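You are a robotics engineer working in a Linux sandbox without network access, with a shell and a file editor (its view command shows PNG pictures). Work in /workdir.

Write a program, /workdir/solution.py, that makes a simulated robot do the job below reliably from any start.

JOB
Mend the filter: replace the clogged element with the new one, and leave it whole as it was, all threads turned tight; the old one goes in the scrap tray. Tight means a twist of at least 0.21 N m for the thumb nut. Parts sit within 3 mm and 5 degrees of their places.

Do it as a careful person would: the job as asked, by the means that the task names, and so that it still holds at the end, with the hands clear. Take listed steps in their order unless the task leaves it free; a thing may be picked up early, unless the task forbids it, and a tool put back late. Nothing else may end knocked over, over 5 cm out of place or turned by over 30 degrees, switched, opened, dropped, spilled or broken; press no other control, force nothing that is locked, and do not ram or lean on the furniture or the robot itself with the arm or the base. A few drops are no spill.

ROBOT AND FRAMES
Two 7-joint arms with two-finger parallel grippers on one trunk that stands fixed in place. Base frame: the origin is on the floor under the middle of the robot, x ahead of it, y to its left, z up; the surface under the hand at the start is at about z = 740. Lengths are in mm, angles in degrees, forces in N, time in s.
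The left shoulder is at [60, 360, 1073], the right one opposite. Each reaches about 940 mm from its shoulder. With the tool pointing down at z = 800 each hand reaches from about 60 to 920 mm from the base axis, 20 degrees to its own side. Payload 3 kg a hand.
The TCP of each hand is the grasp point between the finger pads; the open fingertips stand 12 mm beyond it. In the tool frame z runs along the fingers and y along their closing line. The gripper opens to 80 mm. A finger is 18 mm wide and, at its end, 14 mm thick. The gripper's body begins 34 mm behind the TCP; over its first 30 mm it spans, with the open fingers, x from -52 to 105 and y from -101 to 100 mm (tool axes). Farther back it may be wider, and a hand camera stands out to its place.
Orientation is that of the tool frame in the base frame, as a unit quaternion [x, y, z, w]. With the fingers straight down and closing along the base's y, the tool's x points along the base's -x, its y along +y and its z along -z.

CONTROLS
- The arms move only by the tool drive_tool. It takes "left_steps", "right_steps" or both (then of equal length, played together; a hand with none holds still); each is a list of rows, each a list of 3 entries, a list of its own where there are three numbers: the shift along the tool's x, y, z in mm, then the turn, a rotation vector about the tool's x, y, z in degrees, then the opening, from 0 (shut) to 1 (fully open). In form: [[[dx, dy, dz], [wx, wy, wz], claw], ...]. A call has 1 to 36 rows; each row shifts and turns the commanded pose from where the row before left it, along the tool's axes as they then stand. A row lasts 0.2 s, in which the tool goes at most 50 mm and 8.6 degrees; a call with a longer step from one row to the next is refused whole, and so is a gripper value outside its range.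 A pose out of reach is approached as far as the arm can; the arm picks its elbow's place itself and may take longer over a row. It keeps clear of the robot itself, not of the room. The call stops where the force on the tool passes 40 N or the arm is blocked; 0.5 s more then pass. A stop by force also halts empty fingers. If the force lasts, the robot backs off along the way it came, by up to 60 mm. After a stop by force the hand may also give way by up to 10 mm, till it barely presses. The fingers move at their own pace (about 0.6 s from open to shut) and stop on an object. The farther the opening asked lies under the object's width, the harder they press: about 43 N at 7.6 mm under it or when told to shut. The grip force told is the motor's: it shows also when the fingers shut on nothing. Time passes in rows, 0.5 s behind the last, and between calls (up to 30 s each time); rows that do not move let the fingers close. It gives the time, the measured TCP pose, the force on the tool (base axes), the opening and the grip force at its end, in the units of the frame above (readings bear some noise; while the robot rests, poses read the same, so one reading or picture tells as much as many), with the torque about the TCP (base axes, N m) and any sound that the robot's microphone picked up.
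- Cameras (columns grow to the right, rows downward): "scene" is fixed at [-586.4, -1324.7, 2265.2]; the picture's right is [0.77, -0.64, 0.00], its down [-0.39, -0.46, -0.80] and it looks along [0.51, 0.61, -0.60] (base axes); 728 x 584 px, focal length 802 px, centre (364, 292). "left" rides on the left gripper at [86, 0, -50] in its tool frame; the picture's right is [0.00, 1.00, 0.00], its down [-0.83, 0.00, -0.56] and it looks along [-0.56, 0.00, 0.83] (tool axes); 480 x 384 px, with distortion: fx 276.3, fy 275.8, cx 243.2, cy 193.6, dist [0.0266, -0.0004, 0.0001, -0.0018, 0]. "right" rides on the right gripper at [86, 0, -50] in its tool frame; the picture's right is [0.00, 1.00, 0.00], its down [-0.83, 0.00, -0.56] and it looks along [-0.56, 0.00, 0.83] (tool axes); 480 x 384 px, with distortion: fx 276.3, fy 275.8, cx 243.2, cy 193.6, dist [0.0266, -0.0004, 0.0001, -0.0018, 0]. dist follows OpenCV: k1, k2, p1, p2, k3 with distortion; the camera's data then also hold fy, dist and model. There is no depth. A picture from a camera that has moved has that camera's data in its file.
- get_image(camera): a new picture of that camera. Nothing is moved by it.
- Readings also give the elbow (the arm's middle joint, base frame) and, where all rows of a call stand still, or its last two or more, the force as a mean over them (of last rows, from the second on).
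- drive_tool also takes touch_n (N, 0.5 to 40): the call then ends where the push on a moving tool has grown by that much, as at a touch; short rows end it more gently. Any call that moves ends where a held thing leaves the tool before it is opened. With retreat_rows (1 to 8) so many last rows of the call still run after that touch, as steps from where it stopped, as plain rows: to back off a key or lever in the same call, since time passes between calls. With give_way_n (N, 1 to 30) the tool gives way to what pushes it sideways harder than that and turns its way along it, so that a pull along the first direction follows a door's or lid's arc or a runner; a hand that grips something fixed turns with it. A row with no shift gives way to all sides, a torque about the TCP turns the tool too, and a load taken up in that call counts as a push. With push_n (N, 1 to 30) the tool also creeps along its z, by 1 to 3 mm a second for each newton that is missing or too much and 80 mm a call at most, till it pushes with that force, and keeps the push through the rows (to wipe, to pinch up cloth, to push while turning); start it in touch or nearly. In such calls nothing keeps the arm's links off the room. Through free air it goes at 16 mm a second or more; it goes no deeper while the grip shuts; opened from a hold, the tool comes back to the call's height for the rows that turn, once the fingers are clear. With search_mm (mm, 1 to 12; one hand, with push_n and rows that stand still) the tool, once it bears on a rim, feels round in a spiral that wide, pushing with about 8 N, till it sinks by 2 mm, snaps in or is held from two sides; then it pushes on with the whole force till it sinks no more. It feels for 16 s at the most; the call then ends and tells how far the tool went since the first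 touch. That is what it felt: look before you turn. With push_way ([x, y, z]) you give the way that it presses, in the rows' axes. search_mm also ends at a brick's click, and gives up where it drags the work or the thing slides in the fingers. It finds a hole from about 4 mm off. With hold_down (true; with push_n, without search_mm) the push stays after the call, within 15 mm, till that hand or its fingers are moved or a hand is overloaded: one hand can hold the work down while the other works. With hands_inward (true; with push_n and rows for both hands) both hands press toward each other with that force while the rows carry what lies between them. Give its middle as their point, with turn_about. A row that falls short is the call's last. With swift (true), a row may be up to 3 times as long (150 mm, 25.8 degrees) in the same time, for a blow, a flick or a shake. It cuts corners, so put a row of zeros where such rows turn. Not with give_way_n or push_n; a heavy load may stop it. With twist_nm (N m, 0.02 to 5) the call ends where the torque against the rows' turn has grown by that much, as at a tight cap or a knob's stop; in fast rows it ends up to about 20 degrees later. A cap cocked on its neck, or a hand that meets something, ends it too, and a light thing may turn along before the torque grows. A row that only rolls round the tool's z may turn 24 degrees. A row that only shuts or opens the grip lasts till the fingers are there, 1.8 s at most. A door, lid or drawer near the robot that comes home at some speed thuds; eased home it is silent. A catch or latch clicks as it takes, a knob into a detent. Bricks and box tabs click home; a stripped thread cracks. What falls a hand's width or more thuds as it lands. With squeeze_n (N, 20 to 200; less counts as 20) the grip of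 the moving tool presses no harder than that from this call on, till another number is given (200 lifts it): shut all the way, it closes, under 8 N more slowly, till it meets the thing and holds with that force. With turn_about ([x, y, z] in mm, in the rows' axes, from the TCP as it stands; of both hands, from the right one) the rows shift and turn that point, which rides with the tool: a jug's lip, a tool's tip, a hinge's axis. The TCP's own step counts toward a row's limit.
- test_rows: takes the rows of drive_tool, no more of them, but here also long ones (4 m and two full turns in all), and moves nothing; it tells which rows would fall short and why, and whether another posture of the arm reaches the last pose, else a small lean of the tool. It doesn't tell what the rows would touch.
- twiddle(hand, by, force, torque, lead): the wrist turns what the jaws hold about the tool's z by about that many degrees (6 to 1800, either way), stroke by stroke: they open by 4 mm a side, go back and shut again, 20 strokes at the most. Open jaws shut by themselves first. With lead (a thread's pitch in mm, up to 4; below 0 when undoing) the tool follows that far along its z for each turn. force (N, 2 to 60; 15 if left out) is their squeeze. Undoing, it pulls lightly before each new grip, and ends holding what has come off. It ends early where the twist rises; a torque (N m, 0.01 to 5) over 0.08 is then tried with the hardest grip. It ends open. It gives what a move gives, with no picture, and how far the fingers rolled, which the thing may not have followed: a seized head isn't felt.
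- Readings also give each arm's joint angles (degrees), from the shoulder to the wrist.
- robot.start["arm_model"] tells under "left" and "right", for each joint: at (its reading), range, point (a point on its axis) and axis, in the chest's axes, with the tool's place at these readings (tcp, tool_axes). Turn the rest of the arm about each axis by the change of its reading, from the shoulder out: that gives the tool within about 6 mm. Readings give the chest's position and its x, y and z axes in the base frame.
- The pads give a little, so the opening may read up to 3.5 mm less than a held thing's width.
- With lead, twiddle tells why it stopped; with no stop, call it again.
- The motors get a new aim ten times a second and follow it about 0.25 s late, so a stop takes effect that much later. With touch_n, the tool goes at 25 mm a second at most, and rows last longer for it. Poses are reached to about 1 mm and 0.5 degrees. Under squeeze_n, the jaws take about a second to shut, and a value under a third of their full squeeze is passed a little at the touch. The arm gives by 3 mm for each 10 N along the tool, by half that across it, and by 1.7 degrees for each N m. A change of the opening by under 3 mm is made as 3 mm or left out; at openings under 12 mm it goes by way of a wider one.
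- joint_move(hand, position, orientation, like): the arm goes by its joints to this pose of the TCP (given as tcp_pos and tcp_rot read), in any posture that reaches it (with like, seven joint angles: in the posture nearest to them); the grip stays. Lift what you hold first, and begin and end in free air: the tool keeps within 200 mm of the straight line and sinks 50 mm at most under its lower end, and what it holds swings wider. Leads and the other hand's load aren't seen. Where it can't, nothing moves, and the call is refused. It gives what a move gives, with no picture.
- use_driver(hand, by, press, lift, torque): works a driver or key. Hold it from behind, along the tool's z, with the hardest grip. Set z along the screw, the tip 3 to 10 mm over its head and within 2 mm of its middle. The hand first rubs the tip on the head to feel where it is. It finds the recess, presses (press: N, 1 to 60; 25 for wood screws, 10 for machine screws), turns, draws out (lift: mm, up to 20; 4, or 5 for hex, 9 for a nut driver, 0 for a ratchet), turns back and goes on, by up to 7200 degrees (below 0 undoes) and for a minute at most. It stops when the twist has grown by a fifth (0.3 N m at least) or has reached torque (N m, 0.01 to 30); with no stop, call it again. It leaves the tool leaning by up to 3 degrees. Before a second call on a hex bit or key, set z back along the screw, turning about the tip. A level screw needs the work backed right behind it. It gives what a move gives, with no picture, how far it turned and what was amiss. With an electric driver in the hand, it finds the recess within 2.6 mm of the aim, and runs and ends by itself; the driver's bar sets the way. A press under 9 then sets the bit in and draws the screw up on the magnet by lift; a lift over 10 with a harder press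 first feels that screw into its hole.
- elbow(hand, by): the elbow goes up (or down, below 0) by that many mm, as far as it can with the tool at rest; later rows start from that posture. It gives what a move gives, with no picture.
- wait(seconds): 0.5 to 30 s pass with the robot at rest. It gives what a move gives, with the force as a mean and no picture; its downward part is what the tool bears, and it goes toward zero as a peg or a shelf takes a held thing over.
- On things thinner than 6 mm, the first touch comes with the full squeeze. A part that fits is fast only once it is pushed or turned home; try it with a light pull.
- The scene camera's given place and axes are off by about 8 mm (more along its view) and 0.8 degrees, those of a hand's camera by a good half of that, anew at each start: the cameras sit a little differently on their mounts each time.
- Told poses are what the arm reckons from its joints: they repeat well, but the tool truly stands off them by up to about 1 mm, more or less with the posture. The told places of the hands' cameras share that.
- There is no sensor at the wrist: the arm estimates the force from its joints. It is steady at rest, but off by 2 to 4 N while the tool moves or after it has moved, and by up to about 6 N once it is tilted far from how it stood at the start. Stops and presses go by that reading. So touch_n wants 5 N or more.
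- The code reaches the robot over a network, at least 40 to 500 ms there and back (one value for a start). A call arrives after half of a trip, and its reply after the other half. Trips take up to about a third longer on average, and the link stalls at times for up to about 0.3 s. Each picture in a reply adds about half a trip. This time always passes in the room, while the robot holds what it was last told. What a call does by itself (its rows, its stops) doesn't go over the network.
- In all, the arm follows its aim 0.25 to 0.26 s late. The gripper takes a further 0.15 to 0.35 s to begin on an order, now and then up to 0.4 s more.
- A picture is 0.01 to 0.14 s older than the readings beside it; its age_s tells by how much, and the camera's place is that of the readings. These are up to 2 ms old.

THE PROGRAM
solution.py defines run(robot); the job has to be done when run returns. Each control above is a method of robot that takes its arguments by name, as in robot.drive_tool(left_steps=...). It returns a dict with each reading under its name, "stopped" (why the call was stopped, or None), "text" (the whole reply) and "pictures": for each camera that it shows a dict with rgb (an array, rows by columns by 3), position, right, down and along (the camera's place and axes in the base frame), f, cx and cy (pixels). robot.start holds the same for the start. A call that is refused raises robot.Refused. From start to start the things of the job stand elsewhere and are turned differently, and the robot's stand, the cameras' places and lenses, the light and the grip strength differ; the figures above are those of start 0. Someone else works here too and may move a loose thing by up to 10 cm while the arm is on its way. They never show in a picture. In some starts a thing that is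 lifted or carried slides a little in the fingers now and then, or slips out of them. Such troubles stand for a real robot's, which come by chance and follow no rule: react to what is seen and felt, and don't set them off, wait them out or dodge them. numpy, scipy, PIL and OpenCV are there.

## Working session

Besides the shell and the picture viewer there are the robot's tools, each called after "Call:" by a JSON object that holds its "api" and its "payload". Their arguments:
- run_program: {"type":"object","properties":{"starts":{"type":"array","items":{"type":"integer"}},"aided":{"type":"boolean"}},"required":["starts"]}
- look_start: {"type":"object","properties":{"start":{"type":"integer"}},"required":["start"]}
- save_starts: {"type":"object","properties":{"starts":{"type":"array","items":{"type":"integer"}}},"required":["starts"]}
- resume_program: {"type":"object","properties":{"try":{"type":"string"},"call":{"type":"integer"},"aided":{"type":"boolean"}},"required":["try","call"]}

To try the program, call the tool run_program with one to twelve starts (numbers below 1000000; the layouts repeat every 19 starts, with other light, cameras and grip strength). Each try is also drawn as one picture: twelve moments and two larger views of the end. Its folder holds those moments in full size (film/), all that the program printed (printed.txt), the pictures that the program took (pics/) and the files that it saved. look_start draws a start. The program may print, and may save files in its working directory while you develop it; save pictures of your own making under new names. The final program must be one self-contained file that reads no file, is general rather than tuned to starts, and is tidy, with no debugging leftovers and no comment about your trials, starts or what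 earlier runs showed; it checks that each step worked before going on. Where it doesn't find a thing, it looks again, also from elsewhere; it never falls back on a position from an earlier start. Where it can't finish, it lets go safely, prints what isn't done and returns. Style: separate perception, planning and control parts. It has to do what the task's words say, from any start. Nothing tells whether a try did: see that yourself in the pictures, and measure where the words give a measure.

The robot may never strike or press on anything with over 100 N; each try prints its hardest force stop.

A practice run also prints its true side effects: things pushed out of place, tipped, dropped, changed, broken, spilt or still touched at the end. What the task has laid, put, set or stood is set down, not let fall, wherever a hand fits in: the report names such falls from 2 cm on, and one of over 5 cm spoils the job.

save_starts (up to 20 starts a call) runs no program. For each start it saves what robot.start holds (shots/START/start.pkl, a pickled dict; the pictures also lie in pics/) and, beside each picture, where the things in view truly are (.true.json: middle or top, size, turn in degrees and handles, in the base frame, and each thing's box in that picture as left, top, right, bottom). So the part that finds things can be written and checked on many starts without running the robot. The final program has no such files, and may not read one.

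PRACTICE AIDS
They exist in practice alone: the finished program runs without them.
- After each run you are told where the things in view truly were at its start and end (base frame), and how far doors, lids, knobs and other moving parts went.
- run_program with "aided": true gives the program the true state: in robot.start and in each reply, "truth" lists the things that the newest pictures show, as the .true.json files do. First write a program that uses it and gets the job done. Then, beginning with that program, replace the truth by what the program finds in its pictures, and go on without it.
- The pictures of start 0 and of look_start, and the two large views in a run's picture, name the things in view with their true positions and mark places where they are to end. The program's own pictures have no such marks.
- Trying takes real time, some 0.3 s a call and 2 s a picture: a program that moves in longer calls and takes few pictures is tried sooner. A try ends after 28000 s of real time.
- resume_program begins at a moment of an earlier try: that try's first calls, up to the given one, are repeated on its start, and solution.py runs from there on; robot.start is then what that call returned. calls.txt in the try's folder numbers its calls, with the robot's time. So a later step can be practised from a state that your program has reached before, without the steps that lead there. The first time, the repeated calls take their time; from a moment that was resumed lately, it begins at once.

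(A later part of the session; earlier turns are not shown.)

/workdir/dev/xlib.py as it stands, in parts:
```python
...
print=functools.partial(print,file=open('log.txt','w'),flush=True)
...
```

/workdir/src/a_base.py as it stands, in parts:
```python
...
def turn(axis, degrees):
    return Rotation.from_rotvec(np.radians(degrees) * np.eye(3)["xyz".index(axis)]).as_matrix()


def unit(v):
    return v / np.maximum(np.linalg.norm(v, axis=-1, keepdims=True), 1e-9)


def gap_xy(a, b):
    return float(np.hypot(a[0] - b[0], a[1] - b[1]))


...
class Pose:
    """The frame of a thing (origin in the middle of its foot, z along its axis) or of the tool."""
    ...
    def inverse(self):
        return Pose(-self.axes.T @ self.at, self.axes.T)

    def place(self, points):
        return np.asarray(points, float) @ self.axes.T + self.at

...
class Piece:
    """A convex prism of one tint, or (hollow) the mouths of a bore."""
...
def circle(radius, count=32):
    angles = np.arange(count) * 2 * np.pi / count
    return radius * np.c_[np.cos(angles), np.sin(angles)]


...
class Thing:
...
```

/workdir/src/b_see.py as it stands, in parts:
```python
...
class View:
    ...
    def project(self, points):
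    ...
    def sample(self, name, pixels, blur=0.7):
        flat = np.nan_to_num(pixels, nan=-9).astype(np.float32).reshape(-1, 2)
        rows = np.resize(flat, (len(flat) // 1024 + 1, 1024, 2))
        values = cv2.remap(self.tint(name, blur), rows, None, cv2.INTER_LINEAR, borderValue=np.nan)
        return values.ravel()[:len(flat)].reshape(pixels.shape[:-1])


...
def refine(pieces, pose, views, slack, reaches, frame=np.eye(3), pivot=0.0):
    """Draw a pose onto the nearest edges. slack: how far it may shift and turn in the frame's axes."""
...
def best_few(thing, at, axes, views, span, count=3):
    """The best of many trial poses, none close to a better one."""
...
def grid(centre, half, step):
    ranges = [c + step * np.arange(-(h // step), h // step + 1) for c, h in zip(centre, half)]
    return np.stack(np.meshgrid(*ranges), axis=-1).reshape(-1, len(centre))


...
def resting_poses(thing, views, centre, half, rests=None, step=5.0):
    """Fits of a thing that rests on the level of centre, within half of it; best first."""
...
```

```bash
cd /workdir; python - <<'E'
import pickle,numpy as np
np.set_printoptions(precision=1,suppress=True,linewidth=170)
st=pickle.load(open('shots/0/start.pkl','rb')); m=st['arm_model']['left']
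for k in m: print(k,np.array(m[k]).tolist())
print([k for k in st])
E
cat runs/012_start10/log.txt | head -24 | cut -c1-260; grep -h "come off" runs/*/log.txt runs/*/printed.txt | head -2 | cut -c1-400; sed -n 1,8p dev/x7.py
```

```text
at [8.89, 10.51, 6.44, 91.6, -1.19, 77.99, 15.49]
range [[-164.0, 164.0], [-99.0, 99.0], [-164.0, 164.0], [6.0, 174.0], [-164.0, 164.0], [-33.0, 179.0], [-209.0, 119.0]]
point [[60.0, 360.0, 0.0], [60.0, 360.0, 0.0], [116.9, 351.1, 310.7], [195.1, 329.5, 295.8], [574.1, 226.4, 296.3], [574.1, 226.4, 296.3], [658.9, 202.9, 189.3]]
axis [[0.0, 0.0, -1.0], [0.1545, 0.988, 0.0], [-0.1802, 0.0282, -0.9832], [0.2624, 0.9647, -0.0204], [-0.9426, 0.2608, 0.2085], [0.2667, 0.9638, -0.0002], [0.0004, 0.0001, 1.0]]
slides [False, False, False, False, False, False, False]
tcp [658.9, 202.9, 89.3]
tool_axes [[-1.0, -0.0005, 0.0004], [-0.0005, 1.0, -0.0001], [-0.0004, -0.0001, -1.0]]
['stopped', 'text', 'time', 'left_tcp_pos', 'left_tcp_rot', 'left_force', 'left_wrist_torque', 'left_opening', 'left_grasp_force', 'left_joint angles', 'left_elbow', 'right_tcp_pos', 'right_tcp_rot', 'right_force', 'right_wrist_torque', 'right_opening', 'right_grasp_force', 'right_joint angles', 'right_elbow', 'chest position', 'chest axes', 'pictures', 'arm_model']
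move ->[460.   0. 945.] | t 87.8 p [459.4, 0.2, 945.2] F [1.8, 0.4, -1.6] T [0.09, 0.44, -0.15] o 30.4 g 34.5 j7 81.5 
move ->[460.   0. 928.] | t 90.1 p [459.8, -0.1, 933.1] F [1.3, 1.0, 0.9] T [-0.08, 0.35, -0.01] o 30.4 g 35.0 j7 81.4 stopped in row 8 TOUCH
       thumb nut [460.0, 0.0, 924.0] yaw 124.0 tilt 0 [916.0, 932.0]
move ->[460.   0. 945.] | t 91.2 p [459.8, 0.0, 933.3] F [0.0, 0.0, 0.4] T [0.1, 0.26, 0.03] o 30.4 g 34.8 j7 81.5 stopped in row 2 TOUCH
       thumb nut [460.0, 0.0, 925.0] yaw 124.0 tilt 0 [917.0, 933.0]
move ->[461.   0. 945.] | t 92.1 p [461.7, 0.1, 945.6] F [0.7, -0.1, -0.6] T [0.12, 0.15, -0.12] o 30.4 g 35.0 j7 81.4 
move ->[461.   0. 928.] | t 94.0 p [461.5, 0.5, 936.6] F [0.4, 1.3, 1.6] T [-0.03, 0.11, -0.12] o 30.4 g 35.0 j7 81.3 stopped in row 6 TOUCH
       thumb nut [462.0, 1.0, 928.0] yaw 124.0 tilt 0 [920.0, 936.0]
move ->[461.   0. 945.] | t 95.3 p [460.9, -0.6, 944.8] F [1.5, 0.8, -0.9] T [0.06, 0.35, -0.36] o 30.4 g 34.7 j7 82.0 
       thumb nut [461.0, 0.0, 936.0] yaw 124.0 tilt 1 [928.0, 944.0]
move ->[462.   0. 945.] | t 96.2 p [462.0, -0.3, 944.6] F [1.2, 0.0, -0.6] T [0.12, 0.29, -0.33] o 30.4 g 34.8 j7 81.9 
move ->[462.   0. 928.] | t 98.0 p [461.7, 0.3, 936.5] F [1.4, 0.7, 0.6] T [0.0, 0.33, -0.31] o 30.4 g 35.0 j7 81.9 stopped in row 6 TOUCH
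       thumb nut [462.0, 0.0, 928.0] yaw 124.0 tilt 0 [920.0, 936.0]
search | t 104.7 p [459.4, -0.3, 933.3] F [2.2, 0.2, 0.8] T [-0.06, 0.28, -0.2] o 30.2 g 34.8 j7 82.1 stopped in row 3 (left hand): it sank and bears again, or is held from two sides; the commanded pose is now the measured one the left tool went since the firs
       thumb nut [460.0, 0.0, 924.0] yaw 122.0 tilt 0 [916.0, 932.0]
move ->[462.   0. 945.] | t 105.9 p [459.5, -0.1, 933.5] F [0.2, 0.0, 0.7] T [0.08, 0.22, -0.16] o 30.2 g 34.6 j7 82.1 stopped in row 3 TOUCH
       thumb nut [460.0, 0.0, 925.0] yaw 121.0 tilt 0 [917.0, 933.0]
move ->[463.5   0.  945. ] | t 106.8 p [463.1, 0.1, 945.0] F [0.6, 0.2, -0.4] T [0.0, 0.29, -0.11] o 30.2 g 35.0 j7 81.7 
move ->[463.5   0.  928. ] | t 108.9 p [463.4, -0.1, 937.0] F [1.5, -0.5, 0.5] T [0.17, 0.3, -0.15] o 30.2 g 35.7 j7 81.7 stopped in row 7 TOUCH
       thumb nut [464.0, 1.0, 928.0] yaw 121.0 tilt 1 [920.0, 936.0]
search | t 116.2 p [459.4, -0.4, 933.5] F [0.9, -1.1, 0.0] T [0.17, 0.19, -0.19] o 30.2 g 34.6 j7 82.0 stopped in row 3 (left hand): it sank and bears again, or is held from two sides; the commanded pose is now the measured one the left tool went since the fir
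       thumb nut [460.0, 0.0, 924.0] yaw 121.0 tilt 0 [916.0, 932.0]
move ->[463.5   0.  945. ] | t 117.5 p [459.5, -0.5, 933.4] F [0.5, 1.1, 1.6] T [0.24, 0.33, -0.13] o 30.1 g 34.6 j7 82.1 stopped in row 3 TOUCH
       thumb nut [460.0, 0.0, 924.0] yaw 120.0 tilt 0 [916.0, 932.0]
tw | t 210.1 p [460.0, 101.2, 938.5] F [-1.7, -0.2, -1.4] T [-0.02, -0.26, -0.11] o 30.0 g 28.5 stop it has come off its thread and is still held
    ['fingers rolled: -720.0', 'strokes: 5', 'stopped: it has come off its thread and is still held']
import time
def run(robot):
    x = X(robot); log=open('log.txt','w')
    x.show=lambda tag: print(tag, x.last['time'], x.pose()[0], x.last['left_joint angles'], x.last['stopped'], file=log, flush=True)
    y = X(robot,'right'); y.show=lambda tag: print(tag, y.last['time'], y.pose()[0], y.last['right_joint angles'], y.last['stopped'], file=log, flush=True)
    y.move([330,-680,1230], ori(-50), step=48); x.last=y.last
    def sw(p,y0,y1,t0,t1):
        p0,R0=x.pose(); p=np.array(p,float)
```

```bash
cd /workdir; cat >> src/b_see.py <<'E'
def spatial_poses(thing, views, centre, half, upright=False, step=6.0):
    """Fits of a thing anywhere in a box, from two views or more; best first."""
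    middle = (thing.pieces[0].low + thing.pieces[0].high) / 2
    spots = grid(centre, half, step)
    values = np.array([view.sample(thing.pieces[0].tint, view.project(spots), 2.5) for view in views])
    votes = (values > 0.5).sum(axis=0)
    spots = spots[votes >= np.maximum(2, 0.6 * np.isfinite(values).sum(axis=0))]
    turns = np.array([turn("z", yaw) @ turn("y", lean) for lean in ([0] if upright else range(0, 181, 20))
                      for yaw in np.arange(0, 360, 22 / max(np.sin(np.radians(lean)), 0.05))])
    axes = np.repeat(turns, len(spots), axis=0)
    at = np.tile(spots, (len(turns), 1)) - axes[:, :, 2] * middle
    keep = np.random.default_rng(0).permutation(len(at))[:12000]
    slack = (30, 30, 30) + ((0.1,) * 3 if upright else (30,) * 3)
    fits = [refine(thing.pieces, trial, views, slack, np.geomspace(2 * step, 1.5, 7), pivot=middle)
            for trial in best_few(thing, at[keep], axes[keep], views, step, count=6)]
    return sorted(fits, key=lambda fit: -fit.score)


def pose_on_rod(thing, views, rod):
    """The best fit of a thing that stands around the rod, seated or higher."""
    heights = np.arange(thing.seat - 2, ROD_TIP + 2, 2.0)
    at, axes = rod + heights[:, None] * UP, np.tile(np.eye(3), (len(heights), 1, 1))
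    fits = [refine(thing.pieces, trial, views, (2, 2, 2, 0.3, 0.3, 0.3), (4, 3, 2, 1.5))
            for trial in best_few(thing, at, axes, views, 2.0)]
    return sorted(fits, key=lambda fit: -fit.score)


def pose_in_hand(thing, held, view):
    """A held thing's pose in the tool's frame: the one believed, unless the picture shows another."""
    believed = view.tool @ held
    pivot = float(believed.inverse().place(view.tool.at)[2])
    near = refine(thing.pieces, believed, [view], (1, 0.5, 1, 0.2, 0.5, 0.2), (3, 2, 1.5), view.tool.axes, pivot)
    trials = [view.tool @ Pose(shift, turn("y", tilt)) @ held
              for shift in grid(np.zeros(3), (16, 0, 16), 4) for tilt in range(-30, 31, 10)]
    at, axes = np.array([t.at for t in trials]), np.array([t.axes for t in trials])
    fits = [refine(thing.pieces, trial, [view], (5, 1, 5, 0.3, 6, 0.3), (5, 3, 2, 2, 1.5), view.tool.axes, pivot)
            for trial in best_few(thing, at, axes, [view], 3.0)]
    best = max(fits + [near], key=lambda fit: fit.score)
    shifted = np.linalg.norm(best.place(UP * pivot) - believed.place(UP * pivot)) > 4.5
    turned = best.axes[:, 2] @ believed.axes[:, 2] < np.cos(np.radians(3.5))
    if (shifted or turned) and best.score > max(0.3, near.score + 0.08):
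        return view.tool.inverse() @ best
    return Pose(held.at, held.axes, near.score)


def sight_of_hole(view, nut):
    """The direction, in the camera's axes, to the middle of the nut's hole; None if unclear."""
    for fit in resting_poses(NUT, [view], nut, (27, 27), NUT.rests[:1], step=3)[:1]:
        fit = refine(NUT.pieces, fit, [view], (5, 5, 5, 0.1, 0.1, 0.1), (3, 2))
        hole = refine([NUT_HOLE], fit, [view], (3, 3, 0.1, 0.1, 0.1, 0.1), (2.5, 1.5, 1.2))
        if fit.score > 0.4 and hole.score > 0.45:
            return unit(view.camera.inverse().place(hole.place(UP * NUT.height)))
    return None


def solve_mount(sightings, nut):
    """From sights of the nut's hole: the camera's error on its mount, the nut's foot, the misfit."""
    def mount(x):
        return Pose(x[3:6], Rotation.from_rotvec(np.radians(x[6:])).as_matrix())

    def misfits(x):
        return np.concatenate([np.cross((view.told @ mount(x)).inverse().place(x[:3] + UP * NUT.height), sight)
                               for view, sight in sightings])

    x = least_squares(lambda x: np.r_[misfits(x) / 0.25, x[3:6] / 5, x[6:] / 0.5],
                      np.r_[nut, np.zeros(6)], loss="soft_l1").x
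    return mount(x), x[:3], float(np.sqrt(np.mean(misfits(x) ** 2)))


def bench_colour(views, rod):
    points = np.vstack([np.c_[circle(radius), np.zeros(32)] for radius in (120, 160, 200)]) + rod
    colours = []
    for view in views:
        pixels = np.nan_to_num(view.project(points), nan=-1).astype(int)
        rgb = view.picture["rgb"]
        pixels = pixels[((pixels >= 0) & (pixels < rgb.shape[1::-1])).all(axis=1)]
        colours.append(rgb[pixels[:, 1], pixels[:, 0]])
    return np.median(np.vstack(colours), axis=0) + 1.0


def bare_bench(views, spots, radius):
    """Which spots lie, in some view, amid plain bench."""
    disc = np.vstack([np.c_[circle(r, 24), np.zeros(24)] for r in np.linspace(0, radius, 6)])
    bare = np.zeros(len(spots), bool)
    for view in views:
        pixels = view.project(spots[:, None] + disc)
        light, hue = view.sample("light", pixels, 2.5), view.sample("clear", pixels, 2.5)
        bare |= (np.ptp(light, axis=1) < 1.2) & (np.ptp(hue, axis=1) < 0.9) & (light.min(axis=1) > -2.5)
    return bare


E
cat > src/c_plan.py <<'E'
# --------------------------------------------------------------------------- planning

TOOL_DOWN = np.diag([-1.0, 1.0, -1.0])
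ROLL_RANGE = (-185, 95)     # hand's yaw against its bearing from the shoulder, within the last joint's range
HAND_BOXES = np.array([[[-52, -102, -110], [34, 102, -34]],
                       [[34, -36, -110], [107, 36, -34]],
                       [[34, -36, -110], [126, 36, -52]],
                       [[-60, -60, -290], [60, 60, -110]]], float)
FILTER_BASE = Thing("filter base", [Piece(circle(74, 64), 0, 28, "dark"), Piece(circle(45), 28, 47, "dark")])
ROD = Thing("rod", [Piece(circle(3, 4), 47, ROD_TIP, "light")])


@dataclass
class Aim:
    """A place for the TCP. The hand leans by tilt toward the bearing yaw, its camera uppermost."""
    at: np.ndarray
    yaw: float
    tilt: float = 0.0

    @property
    def pose(self):
        return Pose(self.at, turn("z", self.yaw) @ TOOL_DOWN @ turn("y", self.tilt))

    def shifted(self, by):
        return Aim(self.at + by, self.yaw, self.tilt)

    def at_least(self, height):
        return self.shifted(UP * max(0, height - self.at[2]))

    def steps_to(self, other, length, angle):
        swing = np.hypot(other.yaw - self.yaw, other.tilt - self.tilt)
        count = int(np.ceil(max(np.linalg.norm(other.at - self.at) / length, swing / angle, 1)))
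        return [Aim(self.at + (other.at - self.at) * s, self.yaw + (other.yaw - self.yaw) * s,
                    self.tilt + (other.tilt - self.tilt) * s) for s in np.arange(1, count + 1) / count]


def steps_through(aims, length, angle):
    return [step for a, b in zip(aims, aims[1:]) for step in a.steps_to(b, length, angle)]


class Chain:
    """The arm's joints: tells whether it can follow a path with room left in every joint."""

    def __init__(self, model, chest):
        self.rest, self.limits = np.array(model["at"]), np.array(model["range"])
        self.points, self.axes = chest.place(model["point"]), unit(np.array(model["axis"]) @ chest.axes.T)
        self.tool = chest @ Pose(np.array(model["tcp"]), np.array(model["tool_axes"]).T)

    def bearing(self, at):
        return float(np.degrees(np.arctan2(at[1] - self.points[0, 1], at[0] - self.points[0, 0])))

    def forward(self, joints):
        spins = Rotation.from_rotvec(self.axes * np.radians(joints - self.rest)[:, None]).as_matrix()
        link, points, axes = Pose(np.zeros(3)), [], []
        for point, axis, spin in zip(self.points, self.axes, spins):
            points.append(link.place(point))
            axes.append(link.axes @ axis)
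            link = link @ Pose(point - spin @ point, spin)
        return link @ self.tool, np.array(points), np.array(axes)

    def room(self, joints):
        return np.minimum(joints - self.limits[:, 0], self.limits[:, 1] - joints)

    def follow(self, joints, aims):
        """The places of the joints at each aim, or None where the arm would run into a limit."""
        least, places = np.minimum(self.room(joints) - 3, 10), []
        for aim in aims:
            goal = aim.pose
            for _ in range(3):
                tool, points, axes = self.forward(joints)
                miss = np.r_[(goal.at - tool.at) / 300, Rotation.from_matrix(goal.axes @ tool.axes.T).as_rotvec()]
                rates = np.vstack([np.cross(axes, tool.at - points).T / 300, axes.T])
                joints = joints + np.degrees(rates.T @ np.linalg.solve(rates @ rates.T + 1e-4 * np.eye(6), miss))
            if np.linalg.norm(miss) > 0.004 or (self.room(joints) < least).any():
                return None
            places.append(points)
        return places


def surface(thing, pose):
    """Points on the surface of a thing."""
    points = []
    for piece in thing.pieces:
        if not piece.hollow:
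            heights = np.linspace(piece.low, piece.high, int((piece.high - piece.low) / 10) + 2)
            shares = [] if thing is TRAY else np.arange(0, 1, 14 / np.abs(piece.ring).max())
            layers = [(1, z) for z in heights] + [(s, z) for s in shares for z in (piece.low, piece.high)]
            points += [np.c_[piece.ring * share, np.full(len(piece.ring), z)] for share, z in layers]
    return pose.place(np.vstack(points))


def finger_boxes(opening):
    half = opening / 2
    boxes = np.array([[[-9, half, -10], [9, half + 15, 12]], [[-11, half, -34], [11, half + 27, -10]]])
    return np.vstack([boxes, boxes * [1, -1, 1]])


def box_distance(points, boxes):
    beyond = np.abs(points[:, None] - boxes.mean(axis=1)) - np.abs(boxes[:, 1] - boxes[:, 0]) / 2
    distances = np.linalg.norm(np.maximum(beyond, 0), axis=-1) + np.minimum(beyond.max(axis=-1), 0)
    return float(distances.min(initial=99))


def lowest_corner(tool, boxes):
    return float(tool.at[2] + (boxes * tool.axes[2]).min(axis=1).sum(axis=1).min())


def clearance(tool, opening, cloud, load=None):
    """The room between obstacle points and the hand, or the thing that it holds, less a margin."""
    local = tool.inverse().place(cloud)
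    local = local[(np.abs(local - [0, 0, -90]) < [170, 150, 240]).all(axis=1)]
    room = min(box_distance(local, HAND_BOXES) - 6, box_distance(local, finger_boxes(opening)) - 2)
    if load:
        thing, held = load
        own = held.inverse().place(local)
        beside = np.hypot(own[:, 0], own[:, 1]) - thing.radius
        beyond = np.abs(own[:, 2] - thing.height / 2) - thing.height / 2
        room = min(room, np.maximum(beside, beyond).min(initial=99) - 15)
    return room


class Scene:
    """Where the filter's rod meets the bench, and where each thing was last seen."""

    def __init__(self):
        self.rod = None
        self.places = {}

    @property
    def bench(self):
        return self.rod[2]

    def around_rod(self, thing):
        pose = self.places[thing]
        return gap_xy(pose.at, self.rod) < 10 and pose.lean < 15 and pose.at[2] < self.bench + ROD_TIP + 3

    def in_tray(self, thing):
        middle = self.places[TRAY].inverse().place(self.places[thing].place(UP * thing.height / 2))
        return bool((np.abs(middle[:2]) < TRAY.pieces[0].ring.max(axis=0) - 12).all() and middle[2] < 45)

    def cloud(self, *without):
        """Points on everything that is known to be in the way."""
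        if self.rod is None:
            return np.zeros((0, 3))
        things = {**self.places, FILTER_BASE: Pose(self.rod), ROD: Pose(self.rod)}
        return np.vstack([surface(thing, pose) for thing, pose in things.items() if thing not in without])


class Planner:
    """Chooses poses of the hand and routes to them."""

    def __init__(self, chain, scene):
        self.chain, self.scene = chain, scene

    def yaws(self, at, only=None, rolls=ROLL_RANGE):
        low, high = self.chain.bearing(at) + np.array(rolls)
        if only is None:
            return np.arange(low, high + 1, 14)
        return [yaw for yaw in only + 360 * np.arange(-2, 3) if low - 8 <= yaw <= high + 8]

    def over_bench(self, aim, opening):
        tool, bench = aim.pose, self.scene.bench
        return lowest_corner(tool, HAND_BOXES) > bench + 5 and lowest_corner(tool, finger_boxes(opening)) > bench + 1

    def room(self, aim, opening, cloud):
        """The least clearance of the hand on its way straight down to an aim."""
        if self.scene.rod is not None and not self.over_bench(aim, opening):
            return -99
        return min(clearance(aim.shifted(UP * rise).pose, opening, cloud) for rise in (0, 40, 90))

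    def ranked(self, aims, opening, cloud, yaw):
        """The aims where the hand fits in, roomy ones and those near the present yaw first."""
        costs = []
        for aim in aims:
            room = self.room(aim, opening, cloud)
            roll = aim.yaw - self.chain.bearing(aim.at)
            cost = 0.1 * abs(aim.yaw - yaw) + 0.05 * abs(roll - np.mean(ROLL_RANGE)) - 2 * min(room, 20)
            costs.append(cost if room > -3 else np.inf)
        return [aims[i] for i in np.argsort(costs) if np.isfinite(costs[i])]

    def route(self, start, joints, goal, opening, load=None, then=None):
        """The lowest clear way to a goal (and on down to then) that the arm can follow, or None."""
        cloud = self.scene.cloud(load[0]) if load else self.scene.cloud()
        lowest = min(start.at[2], goal.at[2])
        for level in np.arange(lowest, max(start.at[2], goal.at[2], lowest + 300) + 1, 25):
            across = [start.at_least(level), goal.at_least(level)]
            if all(clearance(aim.pose, opening, cloud, load) > 4 for aim in steps_through(across, 20, 10)):
                way = [start, *across, goal]
                places = self.chain.follow(joints, steps_through(way + ([then] if then else []), 60, 15))
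                return way[1:] if places and self.forearm_clear(places, cloud) else None
        return None

    @staticmethod
    def forearm_clear(places, cloud):
        shares = np.array([0, 0.2, 0.4, 0.7])[:, None]
        forearm = np.vstack([points[4] + (points[3] - points[4]) * shares for points in places])
        tall = cloud[cloud[:, 2] > forearm[:, 2].min() - 80]
        return np.linalg.norm(forearm[:, None] - tall, axis=-1).min(initial=99) > 80

    def grasps(self, thing, pose, tilt):
        """Aims that take a thing: upright at any yaw, else with the closing line level and across it."""
        if pose.lean < 6 or pose.lean > 174:
            only = [None]
        else:
            heading = np.degrees(np.arctan2(pose.axes[1, 2], pose.axes[0, 2]))
            only = [heading, heading + 180]
        point = pose.place(UP * grip_of(thing, pose)[0])
        aims = [Aim(point, yaw, tilt) for one in only for yaw in self.yaws(point, one)]
        return [aim.shifted(UP * max(0, self.scene.bench + 2 - lowest_corner(aim.pose, finger_boxes(0))))
                for aim in aims]

    def deliveries(self, thing, held, foot, rolls=ROLL_RANGE, spare=0.0):
        """Aims that stand a held thing on a point, leaning by spare degrees."""
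        tilt = upright_tilt(held)
        tilt -= np.sign(tilt) * spare
        return [aim_to_stand(thing, held, foot, yaw, tilt) for yaw in self.yaws(foot, rolls=rolls)]

    def parking(self, thing, views):
        """Bare spots of the bench beside the filter; first those that are near it and leave most room."""
        scene = self.scene
        spots = grid(scene.rod + [40, 260, 0], (80, 160, 0), 20)
        spots = spots[bare_bench(views, spots, thing.radius + 10)]
        costs = np.linalg.norm(spots - scene.rod, axis=1)
        for other, pose in {**scene.places, FILTER_BASE: Pose(scene.rod)}.items():
            if other is not thing:
                points = surface(other, pose)
                points = points[points[:, 2] < scene.bench + 130]
                gaps = np.linalg.norm(spots[:, None, :2] - points[:, :2], axis=-1).min(axis=1, initial=999)
                tall = max(thing.height, other.height) > 30 or other in (LEAFLET, FILTER_BASE)
                wanted = (85 if tall else 50) + thing.radius
                costs += np.where(gaps < thing.radius + 25, np.inf, 4 * np.maximum(wanted - gaps, 0))
        return [spots[i] for i in np.argsort(costs) if np.isfinite(costs[i])]


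def grip_of(thing, pose):
    """Where along its axis a thing is taken, and its width there."""
    if pose.lean > 30 and thing in (NUT, RETAINER):
        body = thing.pieces[0]
        return (body.low + body.high) / 2, 2 * thing.radius
    if pose.lean > 30 and thing is COVER:
        return thing.height - 6, thing.width
    return thing.grip, thing.width


def upright_tilt(held):
    """The tilt of the hand at which a held thing is upright."""
    return float(np.degrees(np.arctan2(held.axes[0, 2], -held.axes[2, 2])))


def aim_to_stand(thing, held, foot, yaw, tilt):
    """The aim at which a held thing's foot is over a point, with its lowest edge on that level."""
    pose = Aim(np.zeros(3), yaw, tilt).pose @ held
    return Aim(foot - [pose.at[0], pose.at[1], surface(thing, pose)[:, 2].min()], yaw, tilt)


def aim_to_see(target, in_tool, yaw, tilt):
    """The aim at which a point lies at a given place in the tool's frame."""
    return Aim(target - Aim(np.zeros(3), yaw, tilt).pose.place(in_tool), yaw, tilt)


E
cat > src/d_ctl.py <<'E'
# ---------------------------------------------------------------------------- control

FULL_OPENING = 80.0


class Setback(Exception):
    """A step didn't work; a new look and another try may help."""


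class Stuck(Exception):
    """The job can't be finished."""


class Arm:
    """Moves one hand and keeps its latest readings."""

    def __init__(self, robot, side):
        self.robot, self.side, self.reply = robot, side, robot.start
        chest = Pose(np.array(robot.start["chest position"]), np.array(robot.start["chest axes"]).T)
        self.chain = Chain(robot.start["arm_model"][side], chest)
        self.told = self.pose
        self.jaws = FULL_OPENING
        self.gripped = None

    def reading(self, name):
        return np.array(self.reply[f"{self.side}_{name}"], float)

    @property
    def pose(self):
        return Pose(self.reading("tcp_pos"), Rotation.from_quat(self.reading("tcp_rot")).as_matrix())

    @property
    def joints(self):
        return self.reading("joint angles")

    @property
    def opening(self):
        return float(self.reading("opening"))

    @property
    def aim(self):
        axes = self.told.axes
        yaw = np.degrees(np.arctan2(-axes[0, 1], axes[1, 1]))
        yaw += 360 * round((self.joints[6] + self.chain.bearing(self.told.at) - yaw) / 360)
        return Aim(self.told.at, float(yaw), float(np.degrees(np.arctan2(axes[2, 0], -axes[2, 2]))))

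    def call(self, control, **arguments):
        """Run a control; tell why it stopped, if it did."""
        try:
            self.reply = getattr(self.robot, control)(**arguments)
        except self.robot.Refused as refusal:
            raise Setback(f"{control} was refused: {refusal}") from refusal
        return self.reply["stopped"] or ""

    def drive(self, poses, **options):
        """Drive through poses, one a row. Tells why it stopped; raises where a held thing is gone."""
        for first in range(0, len(poses), 36):
            rows = []
            for pose in poses[first:first + 36]:
                step, self.told = self.told.inverse() @ pose, pose
                rows.append([step.at.tolist(), np.degrees(Rotation.from_matrix(step.axes).as_rotvec()).tolist(),
                             self.jaws / FULL_OPENING])
            try:
                stop = self.call("drive_tool", **{f"{self.side}_steps": rows}, **options)
            except Setback:
                self.told = self.pose
                raise
            if not stop and "push_n" not in options and np.linalg.norm(self.pose.at - self.told.at) > 5:
                stop = "fell short"
            self.trust_readings(1.0 if stop or "push_n" in options else 0.25)
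            if self.gripped and ("left the tool" in stop or self.opening < self.gripped - 7):
                self.gripped = None
                raise Setback("it slipped out of the fingers")
            if stop:
                return stop
        return ""

    def trust_readings(self, share):
        """Draw the pose that the arm is believed to be told toward the one that it reads."""
        off = self.told.inverse() @ self.pose
        spin = Rotation.from_rotvec(Rotation.from_matrix(off.axes).as_rotvec() * share).as_matrix()
        self.told = self.told @ Pose(off.at * share, spin)

    def travel(self, way, step=40.0):
        """Go through free air by way of some aims, with a pause at each corner."""
        poses, here = [], self.aim
        for aim in way:
            if np.linalg.norm(aim.at - here.at) + abs(aim.yaw - here.yaw) + abs(aim.tilt - here.tilt) > 0.3:
                poses += poses[-1:] + [between.pose for between in here.steps_to(aim, step, 8)]
                here = aim
        stop = self.drive(poses)
        if stop:
            raise Setback(f"the hand didn't get through: {stop}")

    def feel(self, aim, force=7.0):
        """Go slowly toward an aim; tell whether the hand met something."""
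        return bool(self.drive([step.pose for step in self.aim.steps_to(aim, 5, 2)], touch_n=force))

    def rise(self, by, step=25.0):
        self.travel([self.aim.shifted(UP * by)], step)

    def open(self, width=FULL_OPENING):
        self.jaws, self.gripped = min(width, FULL_OPENING), None
        self.drive([self.told] * 2)

    def close(self, width):
        """Shut the jaws; raise unless they stop at the expected width."""
        self.jaws, self.gripped = 0.0, None
        self.drive([self.told] * 2)
        if abs(self.opening - width) > 5:
            raise Setback(f"the jaws closed to {self.opening:.0f} mm, not {width:.0f}")
        self.gripped = self.opening

    def down_in_tool(self):
        return (-self.told.axes[2]).tolist()

    def feel_for_hole(self):
        self.drive([self.told] * 3, push_n=8, search_mm=5, push_way=self.down_in_tool())

    def roll(self, by, step, **options):
        """Turn the upright hand clockwise as seen from above; tell whether the twist stopped it."""
        aim = self.aim
        rolled = aim.steps_to(Aim(aim.at, aim.yaw - by, aim.tilt), 1, step)
        return "torque" in self.drive([between.pose for between in rolled], **options)

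    def twiddle(self, **arguments):
        """Turn a nut stroke by stroke; tell why it stopped."""
        stop = self.call("twiddle", hand=self.side, **arguments)
        self.trust_readings(1.0)
        holds = self.reading("grasp_force") > 5 and self.opening > 10
        self.jaws, self.gripped = (0.0, self.opening) if holds else (self.opening, None)
        return stop

    def picture(self):
        return self.robot.get_image(camera=self.side)["pictures"][self.side]


E
```

```text
(no output)
```

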